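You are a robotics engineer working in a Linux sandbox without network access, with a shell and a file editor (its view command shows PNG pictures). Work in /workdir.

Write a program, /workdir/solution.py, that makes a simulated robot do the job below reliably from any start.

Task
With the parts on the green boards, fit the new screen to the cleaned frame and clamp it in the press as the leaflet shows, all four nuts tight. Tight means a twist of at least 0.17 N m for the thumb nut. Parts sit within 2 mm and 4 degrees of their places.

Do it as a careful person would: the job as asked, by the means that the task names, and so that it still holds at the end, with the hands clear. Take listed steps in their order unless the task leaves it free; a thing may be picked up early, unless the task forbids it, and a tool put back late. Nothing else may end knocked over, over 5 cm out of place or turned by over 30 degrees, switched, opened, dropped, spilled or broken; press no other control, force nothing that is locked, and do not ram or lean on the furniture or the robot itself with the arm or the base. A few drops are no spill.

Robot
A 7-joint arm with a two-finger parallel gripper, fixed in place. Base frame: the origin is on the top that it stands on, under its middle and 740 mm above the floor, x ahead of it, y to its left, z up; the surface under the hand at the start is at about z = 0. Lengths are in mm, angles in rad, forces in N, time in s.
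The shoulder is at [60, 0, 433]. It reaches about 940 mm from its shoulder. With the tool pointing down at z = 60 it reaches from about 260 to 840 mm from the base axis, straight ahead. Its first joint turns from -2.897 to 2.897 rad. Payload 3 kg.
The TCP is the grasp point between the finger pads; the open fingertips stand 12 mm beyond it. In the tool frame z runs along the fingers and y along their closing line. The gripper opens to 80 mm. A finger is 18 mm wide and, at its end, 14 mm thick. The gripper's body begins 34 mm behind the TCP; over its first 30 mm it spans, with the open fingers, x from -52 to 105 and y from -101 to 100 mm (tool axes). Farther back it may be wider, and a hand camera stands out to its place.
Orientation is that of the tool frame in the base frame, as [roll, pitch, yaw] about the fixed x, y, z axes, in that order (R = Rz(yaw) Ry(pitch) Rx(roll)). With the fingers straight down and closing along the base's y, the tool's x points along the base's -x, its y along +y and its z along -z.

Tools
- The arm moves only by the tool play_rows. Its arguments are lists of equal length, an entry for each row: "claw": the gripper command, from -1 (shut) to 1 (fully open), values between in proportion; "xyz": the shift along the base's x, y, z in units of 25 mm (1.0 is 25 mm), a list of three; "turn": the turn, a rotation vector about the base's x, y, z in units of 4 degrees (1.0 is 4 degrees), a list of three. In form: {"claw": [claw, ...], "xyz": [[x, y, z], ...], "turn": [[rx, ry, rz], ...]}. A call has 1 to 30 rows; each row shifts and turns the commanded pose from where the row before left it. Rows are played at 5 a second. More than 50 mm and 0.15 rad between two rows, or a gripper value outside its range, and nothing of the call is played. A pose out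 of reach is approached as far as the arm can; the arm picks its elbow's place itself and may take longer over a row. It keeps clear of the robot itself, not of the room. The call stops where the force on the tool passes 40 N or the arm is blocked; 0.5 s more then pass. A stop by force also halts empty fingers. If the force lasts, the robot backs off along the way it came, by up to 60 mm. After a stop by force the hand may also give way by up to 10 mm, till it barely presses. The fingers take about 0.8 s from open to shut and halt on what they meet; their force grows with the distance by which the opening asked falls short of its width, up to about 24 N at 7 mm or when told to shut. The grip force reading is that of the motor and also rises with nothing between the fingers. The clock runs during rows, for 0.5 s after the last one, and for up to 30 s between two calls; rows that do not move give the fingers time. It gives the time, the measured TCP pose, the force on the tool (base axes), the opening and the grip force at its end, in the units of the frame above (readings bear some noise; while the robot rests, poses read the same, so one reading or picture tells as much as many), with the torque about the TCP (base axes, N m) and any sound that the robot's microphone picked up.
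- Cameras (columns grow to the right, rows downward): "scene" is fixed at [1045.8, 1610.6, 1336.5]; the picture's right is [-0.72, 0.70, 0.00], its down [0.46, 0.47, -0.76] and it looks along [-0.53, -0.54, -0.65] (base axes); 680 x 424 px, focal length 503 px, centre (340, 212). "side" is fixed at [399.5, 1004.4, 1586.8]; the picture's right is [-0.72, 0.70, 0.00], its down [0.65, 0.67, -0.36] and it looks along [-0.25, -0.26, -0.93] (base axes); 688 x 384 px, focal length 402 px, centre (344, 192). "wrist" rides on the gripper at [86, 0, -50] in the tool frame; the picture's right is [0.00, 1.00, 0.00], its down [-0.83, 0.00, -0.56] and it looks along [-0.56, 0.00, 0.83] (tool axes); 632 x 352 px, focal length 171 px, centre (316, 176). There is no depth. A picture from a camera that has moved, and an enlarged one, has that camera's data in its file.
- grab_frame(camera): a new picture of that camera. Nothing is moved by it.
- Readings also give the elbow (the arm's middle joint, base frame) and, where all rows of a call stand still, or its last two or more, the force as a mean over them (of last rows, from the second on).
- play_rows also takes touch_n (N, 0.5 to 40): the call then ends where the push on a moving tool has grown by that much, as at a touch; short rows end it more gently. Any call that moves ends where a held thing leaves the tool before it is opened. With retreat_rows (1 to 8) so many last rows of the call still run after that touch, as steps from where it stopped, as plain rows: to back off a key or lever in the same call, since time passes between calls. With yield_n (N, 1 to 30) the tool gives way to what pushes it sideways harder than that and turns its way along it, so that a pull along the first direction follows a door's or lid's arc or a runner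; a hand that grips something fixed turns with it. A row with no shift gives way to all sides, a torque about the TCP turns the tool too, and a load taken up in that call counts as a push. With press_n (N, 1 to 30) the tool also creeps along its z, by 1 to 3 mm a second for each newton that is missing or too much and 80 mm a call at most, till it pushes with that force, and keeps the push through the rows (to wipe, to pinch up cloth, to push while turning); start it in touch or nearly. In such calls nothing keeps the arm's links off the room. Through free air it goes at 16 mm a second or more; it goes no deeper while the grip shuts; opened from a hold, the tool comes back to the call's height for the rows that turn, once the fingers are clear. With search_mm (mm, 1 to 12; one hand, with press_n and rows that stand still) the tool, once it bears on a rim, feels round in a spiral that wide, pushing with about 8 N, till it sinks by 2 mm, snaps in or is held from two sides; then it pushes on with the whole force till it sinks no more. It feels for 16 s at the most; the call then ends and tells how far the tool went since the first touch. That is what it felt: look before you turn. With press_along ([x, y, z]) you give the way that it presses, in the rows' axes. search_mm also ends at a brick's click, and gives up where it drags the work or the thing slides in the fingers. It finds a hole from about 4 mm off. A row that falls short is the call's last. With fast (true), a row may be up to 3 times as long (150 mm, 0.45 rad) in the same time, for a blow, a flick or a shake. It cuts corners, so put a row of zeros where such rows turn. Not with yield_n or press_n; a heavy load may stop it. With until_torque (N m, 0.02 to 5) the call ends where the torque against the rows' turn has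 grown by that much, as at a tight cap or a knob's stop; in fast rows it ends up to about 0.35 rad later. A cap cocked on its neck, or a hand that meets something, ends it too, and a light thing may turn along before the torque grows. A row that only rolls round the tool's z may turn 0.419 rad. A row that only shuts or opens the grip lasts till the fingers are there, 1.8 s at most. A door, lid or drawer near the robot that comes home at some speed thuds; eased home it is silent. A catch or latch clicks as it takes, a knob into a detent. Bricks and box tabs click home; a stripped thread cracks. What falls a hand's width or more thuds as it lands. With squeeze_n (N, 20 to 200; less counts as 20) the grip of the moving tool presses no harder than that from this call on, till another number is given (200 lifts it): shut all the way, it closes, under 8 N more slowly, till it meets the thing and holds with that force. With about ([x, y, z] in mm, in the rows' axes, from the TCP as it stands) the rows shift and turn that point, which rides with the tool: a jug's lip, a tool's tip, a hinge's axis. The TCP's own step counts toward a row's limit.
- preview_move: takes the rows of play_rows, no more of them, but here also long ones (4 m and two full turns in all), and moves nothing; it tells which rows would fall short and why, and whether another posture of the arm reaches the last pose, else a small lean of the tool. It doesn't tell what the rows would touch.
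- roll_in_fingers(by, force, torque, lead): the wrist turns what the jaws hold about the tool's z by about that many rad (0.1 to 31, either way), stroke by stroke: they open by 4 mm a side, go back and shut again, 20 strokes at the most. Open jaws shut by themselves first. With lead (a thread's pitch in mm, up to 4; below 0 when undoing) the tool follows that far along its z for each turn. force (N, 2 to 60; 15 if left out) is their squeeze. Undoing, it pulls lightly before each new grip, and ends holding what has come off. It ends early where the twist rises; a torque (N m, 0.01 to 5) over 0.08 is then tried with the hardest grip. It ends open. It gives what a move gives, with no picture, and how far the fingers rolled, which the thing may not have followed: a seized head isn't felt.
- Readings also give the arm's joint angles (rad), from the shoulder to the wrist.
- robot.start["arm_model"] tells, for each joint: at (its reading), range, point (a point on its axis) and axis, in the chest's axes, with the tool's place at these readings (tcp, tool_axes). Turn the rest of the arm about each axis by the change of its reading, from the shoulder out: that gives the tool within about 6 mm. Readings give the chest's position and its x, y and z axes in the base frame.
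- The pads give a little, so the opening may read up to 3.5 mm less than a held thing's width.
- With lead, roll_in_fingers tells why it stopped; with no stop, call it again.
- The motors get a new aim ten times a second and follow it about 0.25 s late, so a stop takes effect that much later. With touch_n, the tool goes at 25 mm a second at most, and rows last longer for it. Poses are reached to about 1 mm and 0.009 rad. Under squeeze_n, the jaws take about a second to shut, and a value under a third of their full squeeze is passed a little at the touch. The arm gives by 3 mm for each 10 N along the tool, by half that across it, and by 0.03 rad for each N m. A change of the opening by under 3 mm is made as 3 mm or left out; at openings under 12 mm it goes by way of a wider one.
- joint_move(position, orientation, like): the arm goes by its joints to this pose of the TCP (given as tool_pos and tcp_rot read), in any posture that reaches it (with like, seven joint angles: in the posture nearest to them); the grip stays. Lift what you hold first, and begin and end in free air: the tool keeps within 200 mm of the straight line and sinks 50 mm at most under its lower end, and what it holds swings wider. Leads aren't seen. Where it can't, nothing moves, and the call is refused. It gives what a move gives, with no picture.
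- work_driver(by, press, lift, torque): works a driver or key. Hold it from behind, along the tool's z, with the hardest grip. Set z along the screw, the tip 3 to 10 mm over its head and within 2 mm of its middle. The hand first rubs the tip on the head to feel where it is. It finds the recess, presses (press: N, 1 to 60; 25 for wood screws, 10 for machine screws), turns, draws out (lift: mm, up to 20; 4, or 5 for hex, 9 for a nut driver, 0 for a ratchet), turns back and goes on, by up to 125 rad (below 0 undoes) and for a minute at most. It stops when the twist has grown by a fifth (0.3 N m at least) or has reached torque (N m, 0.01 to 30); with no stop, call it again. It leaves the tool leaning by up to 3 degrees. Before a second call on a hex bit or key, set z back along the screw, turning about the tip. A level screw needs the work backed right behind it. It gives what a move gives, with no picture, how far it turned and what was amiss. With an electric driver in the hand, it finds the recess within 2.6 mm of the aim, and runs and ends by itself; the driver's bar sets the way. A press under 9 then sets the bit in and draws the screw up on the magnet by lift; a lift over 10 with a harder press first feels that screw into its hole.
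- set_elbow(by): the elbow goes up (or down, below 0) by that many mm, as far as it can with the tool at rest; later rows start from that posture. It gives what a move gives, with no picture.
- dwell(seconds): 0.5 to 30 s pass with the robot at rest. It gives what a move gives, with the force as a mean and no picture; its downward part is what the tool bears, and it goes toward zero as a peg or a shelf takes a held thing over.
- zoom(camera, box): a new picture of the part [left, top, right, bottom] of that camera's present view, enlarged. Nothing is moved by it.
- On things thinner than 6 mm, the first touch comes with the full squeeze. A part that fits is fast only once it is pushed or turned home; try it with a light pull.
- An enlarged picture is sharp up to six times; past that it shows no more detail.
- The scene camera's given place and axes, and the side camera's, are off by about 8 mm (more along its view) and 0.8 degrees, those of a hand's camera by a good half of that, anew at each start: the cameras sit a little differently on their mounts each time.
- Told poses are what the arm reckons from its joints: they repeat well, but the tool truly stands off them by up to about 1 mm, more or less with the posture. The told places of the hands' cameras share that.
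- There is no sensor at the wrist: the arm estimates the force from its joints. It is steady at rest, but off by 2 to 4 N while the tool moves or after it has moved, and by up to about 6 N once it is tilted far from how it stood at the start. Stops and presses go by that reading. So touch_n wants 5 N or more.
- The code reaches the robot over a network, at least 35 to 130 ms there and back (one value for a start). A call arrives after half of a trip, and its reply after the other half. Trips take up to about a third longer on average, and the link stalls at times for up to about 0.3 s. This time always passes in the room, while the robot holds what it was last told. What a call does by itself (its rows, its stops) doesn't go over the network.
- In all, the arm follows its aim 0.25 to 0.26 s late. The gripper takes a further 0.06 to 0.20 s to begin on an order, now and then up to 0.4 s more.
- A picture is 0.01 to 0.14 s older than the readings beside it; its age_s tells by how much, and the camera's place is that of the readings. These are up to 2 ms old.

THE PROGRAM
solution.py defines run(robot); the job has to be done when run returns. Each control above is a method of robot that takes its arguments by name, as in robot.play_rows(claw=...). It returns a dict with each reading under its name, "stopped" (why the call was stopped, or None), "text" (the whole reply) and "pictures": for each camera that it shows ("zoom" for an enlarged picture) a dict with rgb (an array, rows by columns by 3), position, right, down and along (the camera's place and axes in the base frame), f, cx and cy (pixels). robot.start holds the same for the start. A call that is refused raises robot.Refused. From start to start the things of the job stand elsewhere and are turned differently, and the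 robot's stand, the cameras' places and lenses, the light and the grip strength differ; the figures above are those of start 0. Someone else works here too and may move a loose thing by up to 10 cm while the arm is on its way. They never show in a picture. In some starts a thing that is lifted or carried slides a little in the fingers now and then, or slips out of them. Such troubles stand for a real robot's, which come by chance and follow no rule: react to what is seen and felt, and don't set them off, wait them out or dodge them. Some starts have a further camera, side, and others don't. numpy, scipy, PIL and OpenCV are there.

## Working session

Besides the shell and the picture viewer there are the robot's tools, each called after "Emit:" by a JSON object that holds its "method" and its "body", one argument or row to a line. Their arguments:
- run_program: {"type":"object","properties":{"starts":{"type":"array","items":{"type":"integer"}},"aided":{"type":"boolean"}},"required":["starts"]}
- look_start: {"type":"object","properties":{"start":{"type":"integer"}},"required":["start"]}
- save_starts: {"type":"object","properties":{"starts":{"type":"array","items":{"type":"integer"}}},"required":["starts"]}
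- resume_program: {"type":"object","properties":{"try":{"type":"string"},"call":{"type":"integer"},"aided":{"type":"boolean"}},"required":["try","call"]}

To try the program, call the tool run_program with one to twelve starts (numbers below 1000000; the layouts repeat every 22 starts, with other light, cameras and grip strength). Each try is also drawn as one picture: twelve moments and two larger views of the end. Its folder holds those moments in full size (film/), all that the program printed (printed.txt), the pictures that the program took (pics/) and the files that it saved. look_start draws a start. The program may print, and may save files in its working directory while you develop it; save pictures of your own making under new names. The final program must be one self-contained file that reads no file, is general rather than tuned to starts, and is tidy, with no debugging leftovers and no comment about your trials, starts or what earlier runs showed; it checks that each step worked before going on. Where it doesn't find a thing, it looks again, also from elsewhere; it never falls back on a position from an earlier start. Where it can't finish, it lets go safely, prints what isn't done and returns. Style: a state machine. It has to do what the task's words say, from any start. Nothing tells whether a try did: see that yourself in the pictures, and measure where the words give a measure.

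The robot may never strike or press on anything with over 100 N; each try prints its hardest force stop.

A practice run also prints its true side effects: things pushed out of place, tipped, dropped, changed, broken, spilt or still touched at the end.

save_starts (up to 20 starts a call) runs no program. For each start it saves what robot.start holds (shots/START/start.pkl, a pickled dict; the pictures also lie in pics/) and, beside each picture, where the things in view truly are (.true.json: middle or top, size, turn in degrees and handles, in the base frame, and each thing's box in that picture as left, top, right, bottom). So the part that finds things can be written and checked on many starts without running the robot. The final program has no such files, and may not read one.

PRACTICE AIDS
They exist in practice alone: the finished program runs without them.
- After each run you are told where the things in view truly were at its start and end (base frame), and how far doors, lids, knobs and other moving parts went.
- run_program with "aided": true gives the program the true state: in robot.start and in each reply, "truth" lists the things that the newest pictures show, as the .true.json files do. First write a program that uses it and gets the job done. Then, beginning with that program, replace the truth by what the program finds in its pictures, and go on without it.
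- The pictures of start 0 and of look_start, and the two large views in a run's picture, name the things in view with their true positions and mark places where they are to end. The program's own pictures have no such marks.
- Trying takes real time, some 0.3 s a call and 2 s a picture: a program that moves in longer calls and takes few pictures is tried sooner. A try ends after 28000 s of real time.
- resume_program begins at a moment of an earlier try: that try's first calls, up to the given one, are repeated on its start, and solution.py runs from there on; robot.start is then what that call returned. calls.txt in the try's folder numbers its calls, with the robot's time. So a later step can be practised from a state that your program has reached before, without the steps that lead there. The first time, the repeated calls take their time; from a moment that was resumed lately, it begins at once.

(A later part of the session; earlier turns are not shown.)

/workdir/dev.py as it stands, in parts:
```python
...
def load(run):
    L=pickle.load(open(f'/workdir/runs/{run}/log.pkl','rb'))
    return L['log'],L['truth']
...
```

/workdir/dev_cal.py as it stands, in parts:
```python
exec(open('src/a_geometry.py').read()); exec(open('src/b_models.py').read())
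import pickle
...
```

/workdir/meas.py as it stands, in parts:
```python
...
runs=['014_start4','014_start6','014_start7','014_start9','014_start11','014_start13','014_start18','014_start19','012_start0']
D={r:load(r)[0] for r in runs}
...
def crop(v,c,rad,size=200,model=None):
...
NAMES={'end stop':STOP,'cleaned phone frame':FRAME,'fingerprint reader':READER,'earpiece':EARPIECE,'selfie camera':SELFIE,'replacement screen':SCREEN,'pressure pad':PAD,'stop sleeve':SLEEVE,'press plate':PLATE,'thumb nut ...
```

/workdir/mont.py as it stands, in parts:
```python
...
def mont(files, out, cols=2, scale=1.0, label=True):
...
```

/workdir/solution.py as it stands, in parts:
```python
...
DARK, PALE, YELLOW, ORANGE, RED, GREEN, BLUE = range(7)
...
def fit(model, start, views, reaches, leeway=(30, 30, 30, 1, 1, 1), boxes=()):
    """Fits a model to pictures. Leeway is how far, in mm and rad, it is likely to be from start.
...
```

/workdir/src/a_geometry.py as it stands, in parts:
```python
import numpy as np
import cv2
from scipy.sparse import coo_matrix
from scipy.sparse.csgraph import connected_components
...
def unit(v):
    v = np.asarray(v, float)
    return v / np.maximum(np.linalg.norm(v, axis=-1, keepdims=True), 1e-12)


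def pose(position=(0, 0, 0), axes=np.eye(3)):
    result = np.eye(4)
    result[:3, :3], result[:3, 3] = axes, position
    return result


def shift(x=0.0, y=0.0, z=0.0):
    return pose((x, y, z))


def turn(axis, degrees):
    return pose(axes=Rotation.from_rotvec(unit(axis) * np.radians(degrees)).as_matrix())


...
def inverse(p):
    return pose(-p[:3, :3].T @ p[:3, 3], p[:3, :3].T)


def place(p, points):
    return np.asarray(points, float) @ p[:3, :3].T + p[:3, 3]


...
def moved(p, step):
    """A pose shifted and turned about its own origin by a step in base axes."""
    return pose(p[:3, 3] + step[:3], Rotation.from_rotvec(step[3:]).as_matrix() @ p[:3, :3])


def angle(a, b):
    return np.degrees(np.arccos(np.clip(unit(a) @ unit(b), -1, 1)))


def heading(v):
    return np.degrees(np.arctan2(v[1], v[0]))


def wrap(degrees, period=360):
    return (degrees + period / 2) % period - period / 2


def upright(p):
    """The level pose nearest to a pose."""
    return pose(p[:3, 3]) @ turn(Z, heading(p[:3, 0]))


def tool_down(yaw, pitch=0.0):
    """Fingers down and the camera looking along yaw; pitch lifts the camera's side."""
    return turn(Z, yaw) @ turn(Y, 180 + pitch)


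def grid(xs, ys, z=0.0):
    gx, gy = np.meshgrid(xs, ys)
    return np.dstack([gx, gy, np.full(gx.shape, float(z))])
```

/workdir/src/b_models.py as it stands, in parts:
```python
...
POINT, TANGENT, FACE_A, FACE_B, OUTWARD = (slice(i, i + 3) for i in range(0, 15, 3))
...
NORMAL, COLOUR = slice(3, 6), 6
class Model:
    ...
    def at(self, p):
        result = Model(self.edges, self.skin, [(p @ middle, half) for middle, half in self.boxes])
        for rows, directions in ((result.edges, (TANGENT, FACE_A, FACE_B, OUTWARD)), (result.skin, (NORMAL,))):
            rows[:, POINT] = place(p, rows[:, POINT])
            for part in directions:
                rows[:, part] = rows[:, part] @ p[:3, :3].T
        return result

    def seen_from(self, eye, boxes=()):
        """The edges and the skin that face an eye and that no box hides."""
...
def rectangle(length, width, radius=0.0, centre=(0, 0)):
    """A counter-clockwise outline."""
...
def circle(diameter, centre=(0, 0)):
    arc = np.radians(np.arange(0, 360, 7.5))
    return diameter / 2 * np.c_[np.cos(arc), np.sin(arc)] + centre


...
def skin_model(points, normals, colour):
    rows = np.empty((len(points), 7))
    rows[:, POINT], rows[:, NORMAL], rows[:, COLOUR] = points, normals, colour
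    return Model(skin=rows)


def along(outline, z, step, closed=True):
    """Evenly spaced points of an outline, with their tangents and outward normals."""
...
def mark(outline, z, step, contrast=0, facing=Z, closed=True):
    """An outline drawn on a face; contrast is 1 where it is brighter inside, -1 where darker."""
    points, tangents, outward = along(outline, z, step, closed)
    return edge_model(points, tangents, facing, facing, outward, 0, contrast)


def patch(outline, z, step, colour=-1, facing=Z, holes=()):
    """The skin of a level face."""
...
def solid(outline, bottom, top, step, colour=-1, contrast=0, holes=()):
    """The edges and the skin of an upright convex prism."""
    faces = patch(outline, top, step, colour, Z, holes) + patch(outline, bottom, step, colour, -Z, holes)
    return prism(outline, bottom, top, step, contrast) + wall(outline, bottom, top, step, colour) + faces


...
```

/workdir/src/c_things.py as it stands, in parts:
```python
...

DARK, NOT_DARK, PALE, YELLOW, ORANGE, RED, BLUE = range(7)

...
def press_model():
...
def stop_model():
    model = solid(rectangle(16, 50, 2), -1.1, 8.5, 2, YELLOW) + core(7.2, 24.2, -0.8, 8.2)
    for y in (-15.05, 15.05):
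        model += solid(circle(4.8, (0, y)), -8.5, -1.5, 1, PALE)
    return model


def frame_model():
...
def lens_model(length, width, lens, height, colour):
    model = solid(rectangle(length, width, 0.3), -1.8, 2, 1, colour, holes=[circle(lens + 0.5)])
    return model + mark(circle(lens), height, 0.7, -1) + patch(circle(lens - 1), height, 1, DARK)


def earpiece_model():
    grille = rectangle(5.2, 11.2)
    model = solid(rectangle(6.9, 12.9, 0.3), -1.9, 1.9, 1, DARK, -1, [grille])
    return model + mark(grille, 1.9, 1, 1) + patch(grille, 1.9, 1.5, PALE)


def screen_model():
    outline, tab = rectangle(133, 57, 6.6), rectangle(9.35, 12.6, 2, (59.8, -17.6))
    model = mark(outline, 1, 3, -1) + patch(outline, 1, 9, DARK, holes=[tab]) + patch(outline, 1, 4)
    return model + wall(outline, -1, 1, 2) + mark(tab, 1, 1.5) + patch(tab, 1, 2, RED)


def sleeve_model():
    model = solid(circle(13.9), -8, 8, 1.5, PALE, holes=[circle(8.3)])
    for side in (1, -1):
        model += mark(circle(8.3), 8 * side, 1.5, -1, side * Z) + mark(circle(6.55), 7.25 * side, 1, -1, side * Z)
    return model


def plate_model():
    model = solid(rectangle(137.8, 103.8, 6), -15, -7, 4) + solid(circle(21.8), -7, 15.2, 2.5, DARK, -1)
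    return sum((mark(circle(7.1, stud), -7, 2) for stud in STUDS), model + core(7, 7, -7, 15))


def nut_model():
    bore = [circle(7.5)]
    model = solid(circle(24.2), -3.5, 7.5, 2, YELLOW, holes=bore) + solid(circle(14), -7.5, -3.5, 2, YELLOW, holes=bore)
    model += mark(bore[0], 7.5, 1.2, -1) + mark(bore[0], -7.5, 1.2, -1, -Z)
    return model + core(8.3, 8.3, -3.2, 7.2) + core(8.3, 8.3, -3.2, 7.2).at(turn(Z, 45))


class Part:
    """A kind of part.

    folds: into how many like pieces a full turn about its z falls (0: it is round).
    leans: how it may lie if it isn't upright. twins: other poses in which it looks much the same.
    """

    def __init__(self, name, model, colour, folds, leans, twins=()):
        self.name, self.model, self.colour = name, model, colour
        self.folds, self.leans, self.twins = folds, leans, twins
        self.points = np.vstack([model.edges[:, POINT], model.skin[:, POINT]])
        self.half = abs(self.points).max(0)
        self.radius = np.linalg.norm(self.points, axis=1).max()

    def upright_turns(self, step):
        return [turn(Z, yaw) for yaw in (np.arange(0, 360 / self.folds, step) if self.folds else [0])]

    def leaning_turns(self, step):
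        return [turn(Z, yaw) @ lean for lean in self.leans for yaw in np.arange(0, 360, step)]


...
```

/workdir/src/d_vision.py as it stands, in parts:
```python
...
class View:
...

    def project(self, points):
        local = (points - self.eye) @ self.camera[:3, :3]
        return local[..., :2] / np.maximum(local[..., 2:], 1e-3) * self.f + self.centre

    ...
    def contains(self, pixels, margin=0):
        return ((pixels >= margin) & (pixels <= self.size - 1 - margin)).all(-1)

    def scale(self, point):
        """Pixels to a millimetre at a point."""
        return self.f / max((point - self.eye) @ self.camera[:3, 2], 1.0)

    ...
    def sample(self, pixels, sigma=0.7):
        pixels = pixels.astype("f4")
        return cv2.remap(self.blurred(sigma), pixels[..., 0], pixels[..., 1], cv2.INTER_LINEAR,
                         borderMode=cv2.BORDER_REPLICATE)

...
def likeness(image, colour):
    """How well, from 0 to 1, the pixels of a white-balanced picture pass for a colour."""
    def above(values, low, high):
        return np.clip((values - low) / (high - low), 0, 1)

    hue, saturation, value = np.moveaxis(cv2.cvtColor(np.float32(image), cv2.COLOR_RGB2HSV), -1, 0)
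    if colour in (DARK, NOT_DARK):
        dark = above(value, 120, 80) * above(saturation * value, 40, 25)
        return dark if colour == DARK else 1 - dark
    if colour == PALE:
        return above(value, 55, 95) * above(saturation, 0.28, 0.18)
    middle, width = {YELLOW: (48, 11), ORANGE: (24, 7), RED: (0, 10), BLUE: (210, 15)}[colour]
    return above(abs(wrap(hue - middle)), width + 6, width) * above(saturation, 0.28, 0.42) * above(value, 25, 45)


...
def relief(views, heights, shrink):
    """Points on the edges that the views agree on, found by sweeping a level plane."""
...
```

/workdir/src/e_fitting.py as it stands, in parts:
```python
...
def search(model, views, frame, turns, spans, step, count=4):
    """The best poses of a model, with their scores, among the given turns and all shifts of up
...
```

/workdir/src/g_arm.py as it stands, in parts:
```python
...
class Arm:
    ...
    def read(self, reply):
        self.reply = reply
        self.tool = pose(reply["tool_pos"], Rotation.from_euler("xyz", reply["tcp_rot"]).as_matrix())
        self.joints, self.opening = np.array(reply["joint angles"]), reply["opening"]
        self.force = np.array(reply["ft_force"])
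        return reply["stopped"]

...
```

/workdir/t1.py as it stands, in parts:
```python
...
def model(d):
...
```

View /workdir/v/a.png

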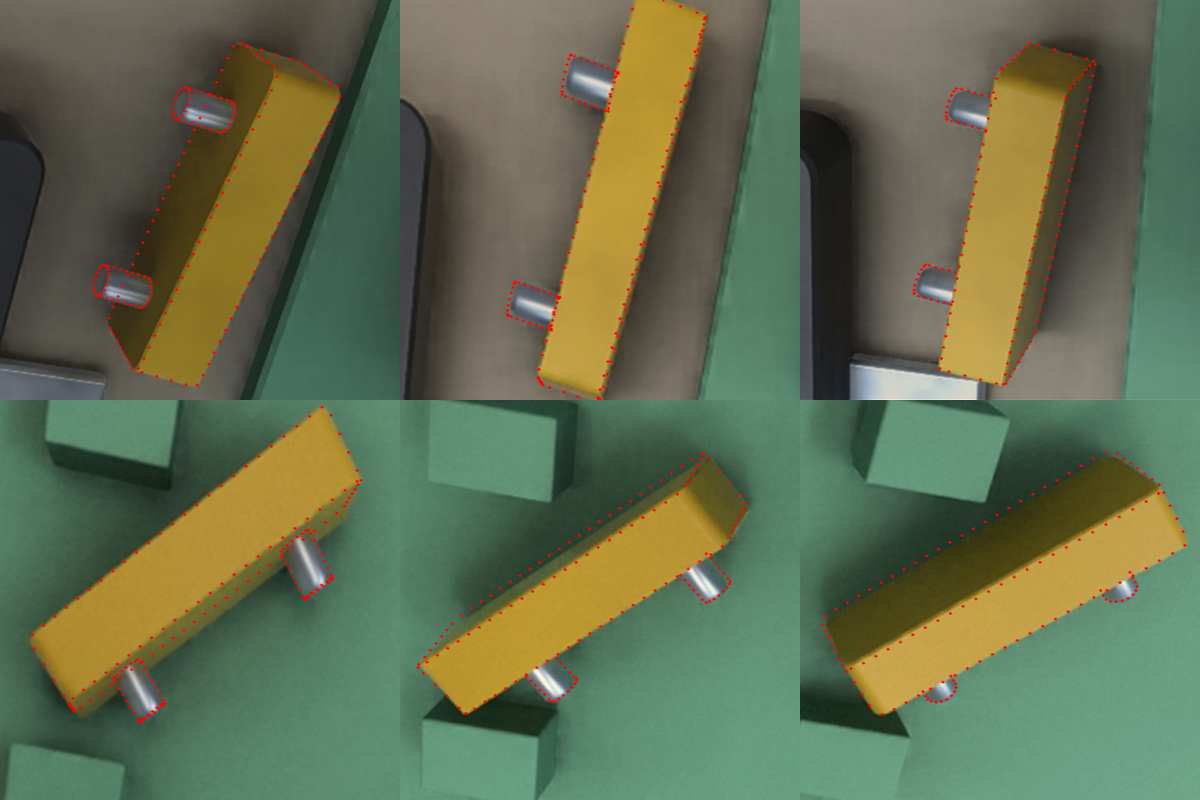

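```bash
cd /workdir && python3 - <<'EOF'
s=open('src/d_vision.py').read()
s=s.replace('''    def project(self, points):''','''    def within(self, frame):
        """The same picture, with its camera told in another frame."""
        other = copy.copy(self)
        other.camera = inverse(frame) @ self.camera
        return other

    def project(self, points):''')
open('src/d_vision.py','w').write(s)
s=open('src/a_geometry.py').read()
s=s.replace("import numpy as np\nimport cv2\n","import copy\nimport itertools\n\nimport cv2\nimport numpy as np\n")
s=s.replace('''def tool_down(''','''def levelled(p):
    """A pose turned about its origin, by the shortest way, until its z points up."""
    axis = np.cross(p[:3, 2], Z) if p[2, 2] > -0.999 else p[:3, 1]
    return moved(p, np.r_[0, 0, 0, unit(axis) * np.radians(tilt(p))])


def tilt(p):
    return angle(p[:3, 2], Z)


def tool_down(''')
s=s.replace('''    """The level pose nearest to a pose."""
    return pose(p[:3, 3]) @ turn(Z, heading(p[:3, 0]))


def levelled(p):
''','')
open('src/a_geometry.py','w').write(s)

s=open('src/c_things.py').read()
a=s.index('class Part:')
s=s[:a]
s=s.replace('''    return model + mark(circle(lens), height, 0.7, -1) + patch(circle(lens - 1), height, 1, DARK)''','''    model += patch(circle(lens - 2), height, 1, DARK) + patch(circle(lens - 2), -1.8, 1, NOT_DARK, -Z)
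    return model + mark(circle(lens), height, 0.7, -1)''')
s=s.replace("patch(grille, 1.9, 1.5, PALE)","patch(grille, 1.9, 1.5, PALE) + patch(grille, -1.9, 1, DARK, -Z)")
s=s.replace("solid(circle(4.8, (0, y)), -8.5, -1.5, 1, PALE)","solid(circle(4.7, (0, y)), -7.6, -1.5, 1.2, PALE)")
s+='''def halo(length, width, z, gap):
    """The surroundings that a dark part stands out from."""
    return skin_model(along(rectangle(length + 2 * gap, width + 2 * gap, gap), z, gap / 3)[0], Z, NOT_DARK)


def leans(axes, angles):
    return [turn(axis, degrees) for axis in axes for degrees in angles]


def rolls(axis, angles, z):
    return [shift(z=z) @ turn(axis, degrees) @ shift(z=-z) for degrees in angles]


class Part:
    """A kind of part.

    folds: into how many like pieces a full turn about its z falls (0: it is round).
    sign: the colour, or the heights above the bench, by which it is first noticed.
    leans: how it may lie if it isn't upright. twins: other poses in which it looks much the same.
    widths: how wide it is for a hand that looks along its x, and along its y (None: not to be held so).
    bites: how far below its top the fingertips may be, the best first. offsets: the same sideways.
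    entry: how far above its seat it first meets something.
    """

    def __init__(self, name, model, folds, sign, leans, widths, bites, entry, offsets=(0,), twins=(), halo=Model()):
        self.name, self.model, self.folds, self.sign, self.leans = name, model, folds, sign, leans
        self.widths, self.bites, self.entry, self.offsets, self.twins = widths, bites, entry, offsets, twins
        self.sketch = model + halo
        self.points = np.vstack([model.edges[:, POINT], model.skin[:, POINT]])
        self.low, self.high = self.points.min(0), self.points.max(0)
        self.radius = np.linalg.norm(self.points, axis=1).max()
        self.large = self.radius > 50

    def upright_turns(self, step):
        return [turn(Z, yaw) for yaw in (np.arange(0, 360 / self.folds, step) if self.folds else [0])]

    def leaning_turns(self, step):
        return [turn(Z, yaw) @ lean for lean in self.leans for yaw in np.arange(0, 360, step)]

    def like_turns(self):
        return [turn(Z, yaw) for yaw in np.arange(0, 360, 360 / (self.folds or 24))]

    def box(self, where):
        middle, half = box(self.low, self.high)
        return where @ middle, half


PRESS = press_model()
SLANTS, TUMBLES = leans((X, Y), (8, -8)), leans((X, Y), (25, 50, 90)) + [turn(X, 180)]
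STOP = Part("end stop", stop_model(), 2, YELLOW, leans([Y], (35, 65, 90, 180)) + leans([X], (15, 90)),
            (50, 16), (7, 8.5, 5), 7, (0, 4, -4), rolls(Y, (90, 180, 270), 3.7))
FRAME = Part("frame", frame_model(), 1, (16, 25), SLANTS,
             (60, None), (4.5, 3.5), 10, (0, 10, -10, 20, -20, 32, -32), [turn(Z, 180)])
READER = Part("fingerprint reader", lens_model(10.9, 11.9, 5.9, 2.1, ORANGE), 2, ORANGE, TUMBLES,
              (12, 11), (2.2,), 4, (0, 3, -3), [turn(Z, 90), turn(X, 180)])
EARPIECE = Part("earpiece", earpiece_model(), 2, (13, 21), TUMBLES,
                (13, 7), (2.0,), 4, (0, 3, -3), [turn(X, 180)], halo(7, 13, -2, 7))
SELFIE = Part("selfie camera", lens_model(8.7, 8.7, 6.5, 2.45, PALE), 4, (13, 21), TUMBLES,
              (9, 9), (2.6,), 4, (0, 3, -3), [turn(X, 180)])
SCREEN = Part("screen", screen_model(), 1, (11, 24), SLANTS,
              (57, None), (1.5,), 1.2, (0, 10, -10, 20, -20, 32, -32), [turn(Z, 180)], halo(133, 57, -1, 9))
PAD = Part("pad", solid(rectangle(126, 52, 6), -2.4, 3.2, 4, RED), 2, RED, SLANTS,
           (52, None), (4.5,), 0, (0, 12, -12, 24, -24))
SLEEVE = Part("sleeve", sleeve_model(), 0, (9, 32), leans([Y], (25, 50, 70, 90)),
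              (14, 14), (9, 6, 12), 33, (0, 4, -4))
PLATE = Part("plate", plate_model(), 2, (34, 60), SLANTS, (22, 22), (16, 12), 17)
NUT = Part("thumb nut", nut_model(), 0, YELLOW, leans([Y], (20, 43, 65, 90, 135, 180)),
           (24.5, 24.5), (9, 6), 9, (0,), rolls(Y, [180], 2))
'''
open('src/c_things.py','w').write(s)
EOF
sed -n '/^def upright/,/^def tool_down/p' src/a_geometry.py
cat > src/ea_recognition.py <<'EOF'


# ----------------------------------------------------------------------------------------------
# Telling the parts: roughly in the pictures of a survey, closely in pictures from near by.
# ----------------------------------------------------------------------------------------------

FREE, LEVEL = (30, 30, 30, 1, 1, 1), (30, 30, 30, 0.002, 0.002, 1)


def colour_share(model, view, boxes=()):
    """How well the least fitting colour of a model's skin is borne out by a picture."""
    skin = model.seen_from(view.eye, boxes)[1]
    skin = skin[view.contains(view.project(skin[:, POINT]))]
    if not len(skin):
        return 0.0
    seen = view.sample(view.project(skin[:, POINT])[None])
    return min(likeness(seen, colour)[0, skin[:, COLOUR] == colour].mean() for colour in set(skin[:, COLOUR]))


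def credence(part, where, views, boxes=()):
    """How well pictures bear out a part at a pose. Each picture may be a little off."""
    total = 0.0
    for view in views:
        reach = max(0.3, 1.2 / view.scale(where[:3, 3]))
        near, share = fit(part.model, where, [view], reach * np.array([2, 1.5, 1]), (0.5,) * 3 + (0.01,) * 3, boxes)
        total += share * (1 + 2 * colour_share(part.model.at(near), view, boxes)) / 3
    return total / len(views)


def recognise(part, views, near):
    """The likeliest pose of a part near a point, and its credence."""
    step = np.clip(part.radius / 12, 0.6, 3.5)
    coarse, fine = step * np.array([2.5, 2, 1.5, 1.5, 1]), (min(step, 1.5), 1, 0.8, 0.6)
    spans, turning = (8 + 0.2 * part.radius,) * 2 + (8,), np.clip(np.degrees(2 * step / part.radius), 5, 12)

    def tried(start, first, then):
        where, _ = fit(part.model, fit(part.model, start, views, coarse, first)[0], views, fine, then)
        return credence(part, where, views) * (1.15 if then is LEVEL else 1 if where[2, 2] > -0.5 else 0.85), where

    standing = search(part.sketch, views, pose(near), part.upright_turns(turning), spans, step, 3)
    leaning = search(part.sketch, views, pose(near), part.leaning_turns(turning), spans, 1.3 * step, 5)
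    results = [tried(where, LEVEL, LEVEL) for _, where in standing]
    results += [tried(where, first, FREE) for _, where in standing[:1] + leaning for first in (LEVEL, FREE)]
    _, best = max(results, key=lambda result: result[0])
    results += [tried(best @ twin, LEVEL, LEVEL if tilt(best @ twin) < 0.5 else FREE) for twin in part.twins]
    score, best = max(results, key=lambda result: result[0])
    return best @ turn(X, 180) if part is SLEEVE and best[2, 2] < 0 else best, score


class Survey:
    """Pictures of a stretch of the bench from above, and hunches of where parts are in them."""

    CELL = 2.0

    def __init__(self, views):
        self.views = views
        self.clouds = relief(views, np.arange(-6, 64, 2.0), 2)
        eyes = np.array([view.eye for view in views])
        low, high = eyes.min(0) - 0.6 * eyes[:, 2].max(), eyes.max(0) + 0.6 * eyes[:, 2].max()
        self.cells = grid(np.arange(low[0], high[0], self.CELL), np.arange(low[1], high[1], self.CELL), 10)
        self.ranked = {}

    def colour_map(self, colour):
        total, count = 0.0, 0.5
        for view in self.views:
            pixels = view.project(self.cells)
            total += likeness(view.sample(pixels), colour) * view.contains(pixels)
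            count += view.contains(pixels)
        return np.float32(total / count)

    def height_map(self, low, high):
        points = np.vstack(self.clouds)
        index = np.round((points[(points[:, 2] > low) & (points[:, 2] < high)] - self.cells[0, 0]) / self.CELL)
        index = index[((index[:, :2] >= 0) & (index[:, :2] < self.cells.shape[1::-1])).all(1)].astype(int)
        result = np.zeros(self.cells.shape[:2], "f4")
        result[index[:, 1], index[:, 0]] = 1
        return result

    def spots(self, part, astray):
        """Places that show the sign of a part. One that has gone astray may lie lower than usual."""
        if isinstance(part.sign, tuple):
            signs = self.height_map(1 if astray else part.sign[0], part.sign[1])
        else:
            signs = self.colour_map(part.sign)
        size, spacing = (12, 12) if part is PLATE else (min(*part.high[:2], 25), min(1.2 * part.radius, 50))
        signs = cv2.GaussianBlur(signs, (0, 0), 0.7 * size / self.CELL)
        if size < 20:
            signs -= 0.7 * cv2.GaussianBlur(signs, (0, 0), 2 * size / self.CELL)
        for _ in range(30 if part.radius > 20 else 150):
            _, strength, _, (column, row) = cv2.minMaxLoc(signs)
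            if strength < 0.05:
                return
            cv2.circle(signs, (column, row), int(spacing / self.CELL), 0, -1)
            yield self.cells[row, column]

    def rate(self, part, spot):
        views = [view for view in self.views if view.contains(view.project(spot), 5)]
        views = sorted(views, key=lambda view: np.linalg.norm(view.eye - spot))[:3]
        if not views:
            return 0.0, pose(spot)
        step = np.clip(part.radius / 12, 1, 4)
        span = 12 if part is PLATE else np.clip(0.55 * part.radius, 6, 40)
        turns = part.upright_turns(np.clip(np.degrees(1.5 * step / part.radius), 5, 20))
        if not part.large:
            turns += [turn(Z, yaw) @ turn(Y, 90) for yaw in range(0, 360, 15 if part is STOP else 30)]
        return search(part.sketch, views, shift(*spot[:2], part.high[2] + 8), turns, (span, span, 8), step, 1)[0]

    def hunches(self, part, astray=False):
        """Poses that are worth a closer look, the best first. Each is given only once."""
        if part not in self.ranked:
            rated = sorted((self.rate(part, spot) for spot in self.spots(part, astray)), key=lambda r: -r[0])
            self.ranked[part] = kept = []
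            for score, where in rated:
                if all(np.linalg.norm((where - other)[:2, 3]) > 0.7 * part.radius for _, other in kept):
                    kept.append((score, where))
        while self.ranked[part]:
            yield self.ranked[part].pop(0)
EOF
cat > t25.py <<'EOF'
exec(open('meas.py').read())
for r in runs[int(sys.argv[1])::2]:
    e=D[r][0]; S=Survey(views(e)[:-4]); P=e['press']; T=load(r)[1]
    for name,part in NAMES.items():
        if len(sys.argv)>2 and not any(a in name for a in sys.argv[2:]): continue
        t=time.time(); h=list(S.hunches(part)); c=np.array([x[1][:3,3] for x in h]); res=[]; used=set()
        for x in T:
            if x['name']==name:
                d=np.linalg.norm((c-x['centre'])[:,:2],axis=1); k=np.argmax(d<10) if d.min()<10 else d.argmin(); res.append(f'#{k} d{d[k]:.0f} s{h[k][0]:.2f}'); used|=set(np.nonzero(d<15)[0])
        print(name[:12],r[9:],len(h),f'{time.time()-t:.1f}s',' | '.join(res),' other',[(round(float(x[0]),2),*place(inverse(P),x[1][:3,3])[:2].astype(int).tolist()) for k,x in enumerate(h) if k not in used][:3])
EOF
(python3 t25.py 0 earp selfie screen plate > o1.txt 2>&1 &) ; python3 t25.py 1 earp selfie screen plate > o2.txt 2>&1; sleep 25; cat o1.txt o2.txt | sort
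```

```text
def upright(p):
    """A pose turned about its origin, by the shortest way, until its z points up."""
    axis = np.cross(p[:3, 2], Z) if p[2, 2] > -0.999 else p[:3, 1]
    return moved(p, np.r_[0, 0, 0, unit(axis) * np.radians(tilt(p))])


def tilt(p):
    return angle(p[:3, 2], Z)


def tool_down(yaw, pitch=0.0):
                 ^^^^^^
                 ^^^^^^
    e=D[r][0]; S=Survey(views(e)[:-4]); P=e['press']; T=load(r)[1]
    e=D[r][0]; S=Survey(views(e)[:-4]); P=e['press']; T=load(r)[1]
  File "/workdir/t25.py", line 3, in <module>
  File "/workdir/t25.py", line 3, in <module>
NameError: name 'Survey' is not defined
NameError: name 'Survey' is not defined
Traceback (most recent call last):
Traceback (most recent call last):
```

```bash
cd /workdir/src && mv i_scout.py j_scout.py && mv h_bench.py i_bench.py && mv g_arm.py h_arm.py && mv f_hand.py g_hand.py && mv ea_recognition.py f_recognition.py && cd .. && (python3 t25.py 0 earp selfie screen plate > o1.txt 2>&1 &) ; python3 t25.py 1 earp selfie screen plate > o2.txt 2>&1; sleep 25; cat o1.txt o2.txt | sort
```

```text
earpiece 13 123 11.0s #34 d1 s0.54  other [(1.02, -66, -185), (0.98, -160, -182), (0.93, -129, -183)]
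earpiece 19 126 11.3s #48 d2 s0.52  other [(0.92, 268, -31), (0.9, -609, 30), (0.9, -603, 30)]
earpiece 6 125 10.8s #65 d48 s0.48  other [(0.92, -580, 23), (0.91, -574, 23), (0.91, 44, -202)]
earpiece 9 121 11.2s #65 d2 s0.46  other [(0.95, -598, -30), (0.93, -564, -30), (0.91, -591, 30)]
press plate 13 10 2.3s #0 d2 s0.80  other [(0.5, -115, -188), (0.49, -63, -48), (0.48, 40, -32)]
press plate 19 8 2.6s #0 d4 s0.90  other [(0.67, -70, -40), (0.62, 37, -38), (0.62, -38, 29)]
press plate 6 8 2.3s #0 d2 s0.93  other [(0.62, -50, -22), (0.6, -66, 40), (0.59, 44, 30)]
press plate 9 9 2.3s #0 d1 s0.81  other [(0.62, -50, -21), (0.6, 35, -39), (0.58, -67, 38)]
replacement  13 20 3.7s #3 d35 s0.68  other [(0.88, -183, -90), (0.77, 148, 184), (0.71, -69, 1)]
replacement  19 17 4.3s #3 d3 s0.66  other [(0.87, -183, -94), (0.84, 257, 111), (0.69, -410, -48)]
replacement  6 19 3.6s #2 d5 s0.80  other [(0.82, -180, -96), (0.82, 230, 180), (0.73, -68, -4)]
replacement  9 18 4.1s #0 d1 s0.89  other [(0.88, -185, -90), (0.84, 219, 186), (0.69, 64, -6)]
selfie camer 13 106 8.8s #6 d1 s0.92  other [(1.09, -201, 60), (1.09, -324, 29), (1.05, -15, -113)]
selfie camer 19 105 9.1s #4 d1 s0.96  other [(1.07, -143, 66), (1.07, -34, 84), (1.05, -67, 89)]
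selfie camer 6 102 7.9s #3 d1 s0.95  other [(1.08, -117, -123), (1.08, -120, 113), (1.05, -50, 187)]
selfie camer 9 106 9.5s #3 d1 s0.95  other [(1.01, -164, 222), (1.0, 62, 145), (1.0, -241, -235)]
```

```bash
cd /workdir && python3 - <<'EOF'
s=open('src/c_things.py').read()
s=s.replace("DARK, NOT_DARK, PALE, YELLOW, ORANGE, RED, BLUE = range(7)","DARK, NOT_DARK, PALE, YELLOW, ORANGE, RED, GREEN, BLUE = range(8)")
s=s.replace('''def halo(length, width, z, gap):
    """The surroundings that a dark part stands out from."""
    return skin_model(along(rectangle(length + 2 * gap, width + 2 * gap, gap), z, gap / 3)[0], Z, NOT_DARK)
''','''def board(length, width, z, gap):
    """The green board around a part that lies in its own place."""
    return skin_model(along(rectangle(length + 2 * gap, width + 2 * gap, gap), z, gap / 3)[0], Z, GREEN)
''')
s=s.replace("twins=(), halo=Model()):","twins=(), home=None):").replace("        self.sketch = model + halo\n","        self.home = home\n")
s=s.replace("halo(7, 13, -2, 7)","board(7, 13, -2, 5)").replace("halo(133, 57, -1, 9)","board(133, 57, -1, 7)")
s=s.replace("(9, 9), (2.6,), 4, (0, 3, -3), [turn(X, 180)])","(9, 9), (2.6,), 4, (0, 3, -3), [turn(X, 180)], board(9, 9, -2, 5))")
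open('src/c_things.py','w').write(s)
s=open('src/d_vision.py').read()
s=s.replace('''RED: (0, 10), BLUE: (210, 15)}[colour]
    return above(abs(wrap(hue - middle)), width + 6, width) * above(saturation, 0.28, 0.42) * above(value, 25, 45)''','''RED: (0, 10), GREEN: (150, 18), BLUE: (210, 15)}[colour]
    vivid = above(saturation, 0.2, 0.3) if colour == GREEN else above(saturation, 0.28, 0.42)
    return above(abs(wrap(hue - middle)), width + 6, width) * vivid * above(value, 25, 45)''')
open('src/d_vision.py','w').write(s)
s=open('src/f_recognition.py').read()
s=s.replace("part.sketch, views, pose(near)","part.model, views, pose(near)")
s=s.replace("def rate(self, part, spot):","def rate(self, part, spot, astray):").replace("self.rate(part, spot)","self.rate(part, spot, astray)")
s=s.replace('''        if not part.large:
            turns +=''','''        at_home = part.home is not None and not astray
        if not part.large and not at_home:
            turns +=''')
s=s.replace('''        return search(part.sketch, views, shift(*spot[:2], part.high[2] + 8), turns, (span, span, 8), step, 1)[0]
''','''        model = part.model + part.home if at_home else part.model
        level, rise = (15, 2) if at_home else (part.high[2] + 8, 8)
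        score, where = search(model, views, shift(*spot[:2], level), turns, (span, span, rise), step, 1)[0]
        if at_home:
            score *= np.mean([colour_share(part.home.at(where), view) for view in views])
        return score * (1 + np.mean([colour_share(part.model.at(where), view) for view in views])) / 2, where
''')
open('src/f_recognition.py','w').write(s)
EOF
(python3 t25.py 0 earp selfie screen plate > o1.txt 2>&1 &) ; python3 t25.py 1 earp selfie screen plate > o2.txt 2>&1; sleep 25; cat o1.txt o2.txt | sort
```

```text
earpiece 0 134 3.4s #0 d1 s0.26  other [(0.21, -184, 103), (0.18, -177, 106), (0.18, -303, -98)]
earpiece 11 121 4.6s #0 d2 s0.30  other [(0.21, -185, 102), (0.19, -254, -89), (0.18, -177, 101)]
earpiece 13 120 5.2s #0 d1 s0.34  other [(0.22, -185, 102), (0.18, -254, -90), (0.18, -245, -80)]
earpiece 18 120 4.2s #14 d40 s0.10  other [(0.21, -185, 119), (0.19, -268, -62), (0.19, -263, -67)]
earpiece 19 128 5.8s #0 d2 s0.35  other [(0.22, -182, 99), (0.19, -252, -97), (0.19, -255, -89)]
earpiece 4 130 4.4s #0 d1 s0.29  other [(0.21, -184, 102), (0.18, -255, -89), (0.17, -177, 100)]
earpiece 6 125 4.8s #0 d47 s0.26  other [(0.26, -185, 100), (0.22, -177, 98), (0.19, -258, -88)]
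earpiece 7 126 4.2s #0 d1 s0.38  other [(0.24, -181, 100), (0.18, -252, -98), (0.17, -291, -84)]
earpiece 9 121 4.6s #0 d3 s0.29  other [(0.2, -185, 102), (0.18, -254, -93), (0.18, -261, -84)]
press plate 0 9 2.4s #0 d1 s0.85  other [(0.6, -68, -41), (0.57, 44, 31), (0.56, 37, -37)]
press plate 11 8 2.5s #0 d2 s0.73  other [(0.54, -68, -41), (0.48, 54, 25), (0.45, -68, 37)]
press plate 13 9 2.6s #0 d2 s0.63  other [(0.42, -63, -48), (0.42, -115, -188), (0.41, 40, -32)]
press plate 18 9 2.3s #0 d2 s0.66  other [(0.52, -67, -39), (0.48, 35, 24), (0.44, 38, -37)]
press plate 19 8 2.6s #0 d4 s0.88  other [(0.65, -70, -40), (0.62, 37, -38), (0.61, -38, 29)]
press plate 4 8 3.1s #0 d2 s0.79  other [(0.54, -68, -38), (0.41, 38, -35), (0.41, 42, 30)]
press plate 6 8 2.8s #0 d0 s0.87  other [(0.62, -50, -22), (0.58, 44, 30), (0.58, -66, 40)]
press plate 7 8 2.7s #0 d1 s0.81  other [(0.63, 45, 28), (0.59, -51, -23), (0.52, -67, 37)]
press plate 9 8 2.9s #0 d1 s0.73  other [(0.62, -50, -21), (0.57, 35, -39), (0.56, 43, 31)]
replacement  0 16 2.8s #1 d2 s0.22  other [(0.35, -183, -88), (0.14, -265, -73), (0.1, 198, -9)]
replacement  11 17 3.6s #0 d3 s0.95  other [(0.36, -182, -91), (0.13, 142, 135), (0.1, 232, 25)]
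replacement  13 18 3.8s #2 d4 s0.19  other [(0.38, -183, -90), (0.2, -233, 67), (0.11, 272, 22)]
replacement  18 16 2.8s #5 d21 s0.04  other [(0.34, -190, -71), (0.19, -284, 77), (0.13, 247, -73)]
replacement  19 18 3.1s #1 d3 s0.27  other [(0.38, -183, -89), (0.15, -198, 79), (0.1, 228, 73)]
replacement  4 19 3.7s #1 d3 s0.36  other [(0.38, -183, -87), (0.21, -221, 80), (0.18, 230, -21)]
replacement  6 17 3.6s #1 d5 s0.22  other [(0.34, -180, -90), (0.12, 249, -2), (0.07, -251, -159)]
replacement  7 18 3.6s #0 d4 s0.53  other [(0.39, -183, -92), (0.11, -143, -47), (0.09, -304, 69)]
replacement  9 17 3.6s #0 d1 s0.44  other [(0.37, -185, -90), (0.23, -268, 38), (0.16, -203, 69)]
selfie camer 0 93 2.3s #0 d1 s0.75  other [(0.32, -235, 102), (0.24, -250, -97), (0.22, -301, -97)]
selfie camer 11 102 3.0s #0 d1 s0.71  other [(0.29, -235, 102), (0.23, -249, -87), (0.21, -302, -87)]
selfie camer 13 102 3.8s #1 d1 s0.59  other [(0.82, -201, 60), (0.44, -324, 29), (0.34, -235, 102)]
selfie camer 18 100 3.1s #0 d1 s0.68  other [(0.22, -257, -59), (0.21, -309, -58), (0.21, -257, -66)]
selfie camer 19 105 2.3s #0 d1 s0.78  other [(0.6, -144, 67), (0.35, -234, 102), (0.29, -229, 102)]
selfie camer 4 110 2.6s #0 d2 s0.61  other [(0.5, -169, 78), (0.3, -235, 102), (0.23, -249, -87)]
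selfie camer 6 105 3.6s #0 d1 s0.92  other [(0.23, -247, -101), (0.22, -256, -89), (0.21, -248, -91)]
selfie camer 7 108 2.9s #0 d1 s0.90  other [(0.66, -278, 44), (0.56, -233, -73), (0.37, -235, 104)]
selfie camer 9 99 2.8s #0 d1 s0.75  other [(0.36, -235, 102), (0.21, -251, -88), (0.19, -302, -88)]
```

```bash
cd /workdir && sed -i 's/, \[turn(Z, 180)\], board(133, 57, -1, 7))/, [turn(Z, 180)])/' src/c_things.py && cat > t26.py <<'EOF'
exec(open('meas.py').read())
ims=[]
for r in ['014_start6','014_start18']:
    e=D[r][0]; S=Survey(views(e)[:-4]); P=e['press']; T=load(r)[1]
    t=[x for x in T if x['name']=='earpiece']; print(t); c=np.array(t[0]['centre']); print(place(inverse(P),c))
    pts=np.vstack(S.clouds); k=np.linalg.norm((pts-c)[:,:2],axis=1)<9; print(np.bincount(((pts[k,2]+6)/2).round().astype(int)))
    vs=sorted([v for v in S.views if v.contains(v.project(c),5)],key=lambda v:np.linalg.norm(v.eye-c))[:4]
    ims+=[crop(v,c,65,300) for v in vs]
mont(ims,'v/a.png',4,label=False)
EOF
python3 t26.py;  (python3 t25.py 0 screen > o1.txt 2>&1 &) ; python3 t25.py 1 screen > o2.txt 2>&1; sleep 12; cat o1.txt o2.txt | sort
```

```text
[{'name': 'earpiece', 'centre': [364.0, 163.0, 15.0], 'size': [7.0, 13.0, 4.0], 'yaw': -135.0, 'tilt': 0, 'foot_top_z': [13.0, 17.0]}]
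[-232.78   99.98    2.34]
[ 2  4  2  3  0  0  0  2 16 44 13  8  5]
[{'name': 'earpiece', 'centre': [312.0, 141.0, 15.0], 'size': [7.0, 13.0, 4.0], 'yaw': -137.0, 'tilt': 0, 'foot_top_z': [13.0, 17.0]}]
[-234.43  124.52    3.09]
[0 0 0 0 0 0 0 1 0 0 8 8 5 0 6 3]
replacement  0 17 3.6s #1 d5 s0.38  other [(0.39, -183, -93), (0.34, 224, 143), (0.33, -27, 27)]
replacement  11 18 3.4s #0 d3 s0.90  other [(0.39, -182, -91), (0.32, -24, 27), (0.31, -17, -32)]
replacement  13 18 3.6s #1 d35 s0.35  other [(0.41, -183, -90), (0.35, 208, 152), (0.31, -27, 27)]
replacement  18 16 3.5s #9 d21 s0.21  other [(0.37, -190, -71), (0.32, 177, 111), (0.3, -12, -28)]
replacement  19 16 3.5s #4 d3 s0.34  other [(0.43, -183, -94), (0.43, -634, 31), (0.36, 257, 111)]
replacement  4 18 3.8s #0 d6 s0.40  other [(0.37, -186, -93), (0.3, -27, 27), (0.3, 311, 115)]
replacement  6 19 3.6s #2 d5 s0.33  other [(0.39, -65, -4), (0.38, -180, -96), (0.33, -25, 25)]
replacement  7 18 3.7s #0 d4 s0.73  other [(0.43, -102, -40), (0.41, -185, -93), (0.34, 237, 125)]
replacement  9 18 3.5s #0 d1 s0.61  other [(0.41, -185, -90), (0.33, 219, 186), (0.32, -31, -32)]
```

View /workdir/v/a.png

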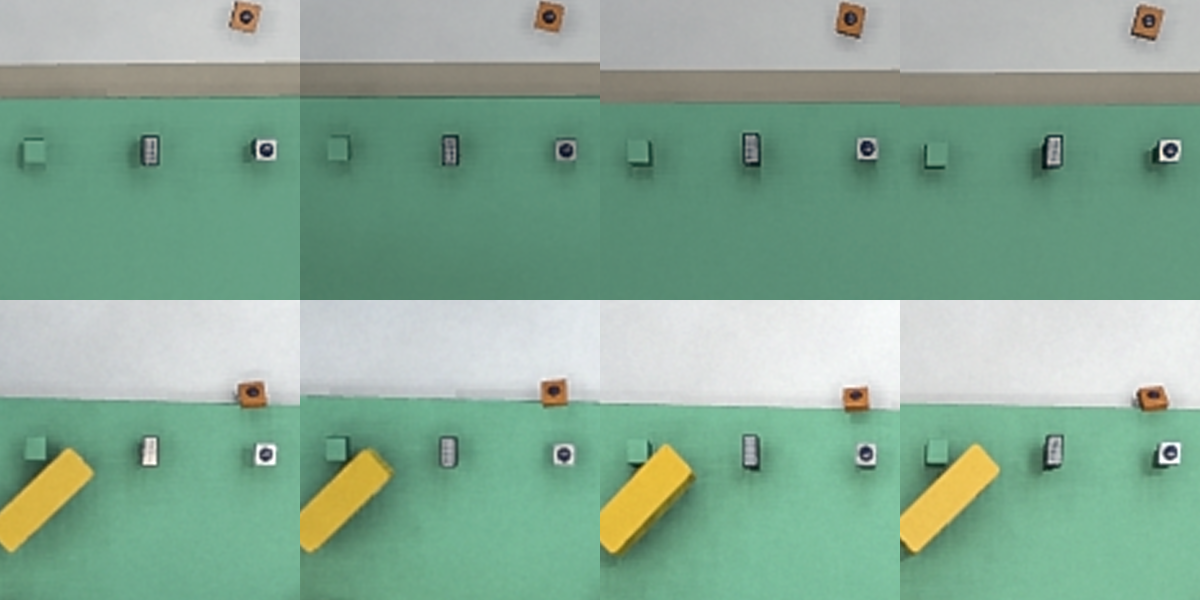

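```bash
cd /workdir && python3 - <<'EOF'
s=open('src/f_recognition.py').read()
a=s.index('class Survey:')
s=s[:a]+'''class Survey:
    """Pictures of a stretch of the bench from above, and hunches of where parts are in them.

    It is astray if it is made for a part that has left its place and may lie anyhow.
    """

    CELL = 2.0

    def __init__(self, views, astray=False):
        self.views, self.astray = views, astray
        self.clouds = relief(views, np.arange(-6, 64, 2.0), 2)
        eyes = np.array([view.eye for view in views])
        low, high = eyes.min(0) - 0.6 * eyes[:, 2].max(), eyes.max(0) + 0.6 * eyes[:, 2].max()
        self.cells = grid(np.arange(low[0], high[0], self.CELL), np.arange(low[1], high[1], self.CELL), 10)
        self.ranked = {}

    def colour_map(self, colour):
        total, count = 0.0, 0.5
        for view in self.views:
            pixels = view.project(self.cells)
            total += likeness(view.sample(pixels), colour) * view.contains(pixels)
            count += view.contains(pixels)
        return np.float32(total / count)

    def height_map(self, low, high):
        points = np.vstack(self.clouds)
        index = np.round((points[(points[:, 2] > low) & (points[:, 2] < high)] - self.cells[0, 0]) / self.CELL)
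        index = index[((index[:, :2] >= 0) & (index[:, :2] < self.cells.shape[1::-1])).all(1)].astype(int)
        result = np.zeros(self.cells.shape[:2], "f4")
        result[index[:, 1], index[:, 0]] = 1
        return result

    def spots(self, part, at_home):
        """Places that show the sign of a part."""
        if at_home:
            signs = -self.colour_map(GREEN)
        elif isinstance(part.sign, tuple):
            signs = self.height_map(*part.sign)
        else:
            signs = self.colour_map(part.sign)
        size, spacing = (12, 12) if part is PLATE else (min(*part.high[:2], 25), min(1.2 * part.radius, 50))
        signs = cv2.GaussianBlur(signs, (0, 0), 0.7 * size / self.CELL)
        if size < 20:
            signs -= (1 if at_home else 0.7) * cv2.GaussianBlur(signs, (0, 0), 2 * size / self.CELL)
        for _ in range(30 if part.radius > 20 else 150):
            _, strength, _, (column, row) = cv2.minMaxLoc(signs)
            if strength < 0.05:
                return
            cv2.circle(signs, (column, row), int(spacing / self.CELL), 0, -1)
            yield self.cells[row, column]

    def rate(self, part, spot, at_home):
        """How well a part fits near a spot, and its pose there."""
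        views = [view for view in self.views if view.contains(view.project(spot), 5)]
        views = sorted(views, key=lambda view: np.linalg.norm(view.eye - spot))[:3]
        if not views:
            return 0.0, pose(spot)
        step = np.clip(part.radius / 12, 0.7 / views[0].scale(spot), 4)
        span = 12 if part is PLATE else np.clip(0.55 * part.radius, 6, 40)
        turns = part.upright_turns(np.clip(np.degrees(1.5 * step / part.radius), 5, 20))
        if not part.large and not at_home:
            turns += [turn(Z, yaw) @ turn(Y, 90) for yaw in range(0, 360, 15 if part is STOP else 30)]
        model, level, rise = (part.model + part.home, 15, 2) if at_home else (part.model, part.high[2] + 9, 9)
        score, where = search(model, views, shift(*spot[:2], level), turns, (span, span, rise), step, 1)[0]
        if at_home:
            score *= 1.5 * np.mean([colour_share(part.home.at(where), view) for view in views])
        return score * (1 + np.mean([colour_share(part.model.at(where), view) for view in views])) / 2, where

    def hunches(self, part):
        """The scores and poses that are worth a closer look, the best first."""
        if part not in self.ranked:
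            at_home = part.home is not None and not self.astray
            self.ranked[part] = kept = []
            for score, where in sorted((self.rate(part, spot, at_home) for spot in self.spots(part, at_home)),
                                       key=lambda rated: -rated[0]):
                if all(np.linalg.norm((where - other)[:2, 3]) > 0.7 * part.radius for _, other in kept):
                    kept.append((score, where))
        return self.ranked[part]
'''
open('src/f_recognition.py','w').write(s)
s=open('src/c_things.py').read()
s=s.replace("earpiece_model(), 2, (13, 21)","earpiece_model(), 2, (-1, 30)").replace("2.45, PALE), 4, (13, 21)","2.45, PALE), 4, (-1, 30)")
s=s.replace("frame_model(), 1, (16, 25)","frame_model(), 1, (5, 30)").replace("screen_model(), 1, (11, 24)","screen_model(), 1, (1, 30)").replace("plate_model(), 2, (34, 60)","plate_model(), 2, (26, 62)")
open('src/c_things.py','w').write(s)
EOF
(python3 t25.py 0 earp selfie frame plate > o1.txt 2>&1 &) ; python3 t25.py 1 earp selfie frame plate > o2.txt 2>&1; sleep 25; cat o1.txt o2.txt | sort | cut -c1-100
```

```text
cleaned phon 0 19 5.7s #0 d3 s0.74  other [(0.43, -71, -30), (0.41, 64, -7), (0.39, -69, 33)]
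cleaned phon 11 18 5.2s #0 d2 s0.52  other [(0.45, -72, -34), (0.41, -31, 32), (0.39, 63, 11)]
cleaned phon 13 21 5.7s #0 d1 s0.53  other [(0.43, -67, -30), (0.38, -71, 25), (0.34, 60, 11)]
cleaned phon 18 22 5.3s #0 d4 s0.65  other [(0.42, -73, -33), (0.41, -69, 33), (0.4, 67, -7)]
cleaned phon 19 17 5.3s #0 d2 s0.77  other [(0.48, -67, -38), (0.4, 75, -39), (0.38, -68, 39)]
cleaned phon 4 23 5.4s #0 d3 s0.64  other [(0.48, -71, -35), (0.38, 27, 32), (0.33, -26, 35)]
cleaned phon 6 22 5.3s #0 d2 s0.63  other [(0.45, -61, -37), (0.41, -70, 30), (0.38, 65, 37)]
cleaned phon 7 20 5.4s #0 d3 s0.78  other [(0.46, -47, -36), (0.43, -68, 30), (0.41, 65, 11)]
cleaned phon 9 22 5.4s #0 d3 s0.61  other [(0.45, -67, -35), (0.42, -73, 27), (0.38, 83, -30)]
earpiece 0 116 5.8s #0 d1 s0.42  other [(0.33, -184, 103), (0.23, 175, 35), (0.2, 170, 51)]
earpiece 11 110 6.4s #0 d2 s0.48  other [(0.32, -185, 102), (0.24, 134, 112), (0.22, -403, 30)]
earpiece 13 118 6.0s #0 d0 s0.49  other [(0.34, -184, 102), (0.23, -204, 59), (0.2, -383, 24)]
earpiece 18 113 6.5s #0 d1 s0.42  other [(0.33, -187, 122), (0.2, 192, -5), (0.19, -383, 25)]
earpiece 19 110 6.0s #0 d2 s0.54  other [(0.33, -182, 99), (0.23, 206, 0), (0.21, -149, 68)]
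earpiece 4 112 6.4s #0 d1 s0.47  other [(0.33, -184, 102), (0.23, -172, 72), (0.22, -167, 81)]
earpiece 6 105 6.0s #0 d0 s0.79  other [(0.4, -185, 99), (0.27, 188, 112), (0.26, 183, 68)]
earpiece 7 109 6.4s #0 d1 s0.57  other [(0.38, -184, 102), (0.32, -236, -78), (0.23, 181, 44)]
earpiece 9 112 6.3s #0 d2 s0.44  other [(0.3, -185, 102), (0.24, 174, 120), (0.2, 293, 122)]
press plate 0 9 2.7s #0 d3 s0.84  other [(0.6, -68, -41), (0.57, 44, 31), (0.56, 37, -37)]
press plate 11 8 2.5s #0 d2 s0.73  other [(0.54, -65, -44), (0.49, 51, 22), (0.45, -68, 37)]
press plate 13 8 2.6s #0 d2 s0.62  other [(0.56, -451, 153), (0.42, -113, -188), (0.41, 40, -32)]
press plate 18 9 3.4s #0 d2 s0.66  other [(0.52, -67, -39), (0.48, 218, 28), (0.47, 53, 23)]
press plate 19 8 2.8s #0 d1 s0.89  other [(0.65, -70, -40), (0.62, 37, -38), (0.58, 47, 34)]
press plate 4 9 2.6s #0 d2 s0.80  other [(0.54, -68, -38), (0.5, 219, 26), (0.41, 38, -35)]
press plate 6 8 2.7s #0 d2 s0.86  other [(0.62, -50, -22), (0.59, 44, 30), (0.58, -66, 40)]
press plate 7 8 2.6s #0 d1 s0.82  other [(0.63, 45, 28), (0.6, -51, -23), (0.51, -67, 40)]
press plate 9 9 2.8s #0 d1 s0.71  other [(0.62, -48, -23), (0.57, 35, -39), (0.56, -67, 38)]
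selfie camer 0 95 3.8s #0 d0 s1.15  other [(0.48, -234, 102), (0.3, 184, 160), (0.27, 259, -74)]
selfie camer 11 102 4.0s #0 d1 s1.07  other [(0.43, -235, 103), (0.24, 142, 67), (0.21, 110, 189)]
selfie camer 13 91 3.9s #1 d1 s0.95  other [(1.29, -201, 60), (0.67, -323, 29), (0.53, -235, 102)]
selfie camer 18 91 4.5s #0 d1 s1.07  other [(0.47, -237, 124), (0.38, 131, 109), (0.23, 151, 65)]
selfie camer 19 95 4.4s #0 d1 s1.21  other [(0.92, -144, 67), (0.53, -234, 102), (0.28, 213, 128)]
selfie camer 4 96 4.7s #1 d2 s0.93  other [(1.5, -170, 77), (0.45, -234, 102), (0.23, 228, 100)]
selfie camer 6 97 4.4s #0 d0 s1.41  other [(0.64, -235, 99), (0.26, 186, 112), (0.24, 309, 116)]
selfie camer 7 93 4.5s #0 d0 s1.43  other [(1.35, -277, 43), (1.26, -232, -75), (0.56, -234, 103)]
selfie camer 9 91 4.3s #0 d0 s1.14  other [(0.53, -235, 103), (0.22, 172, 153), (0.2, 269, -15)]
```

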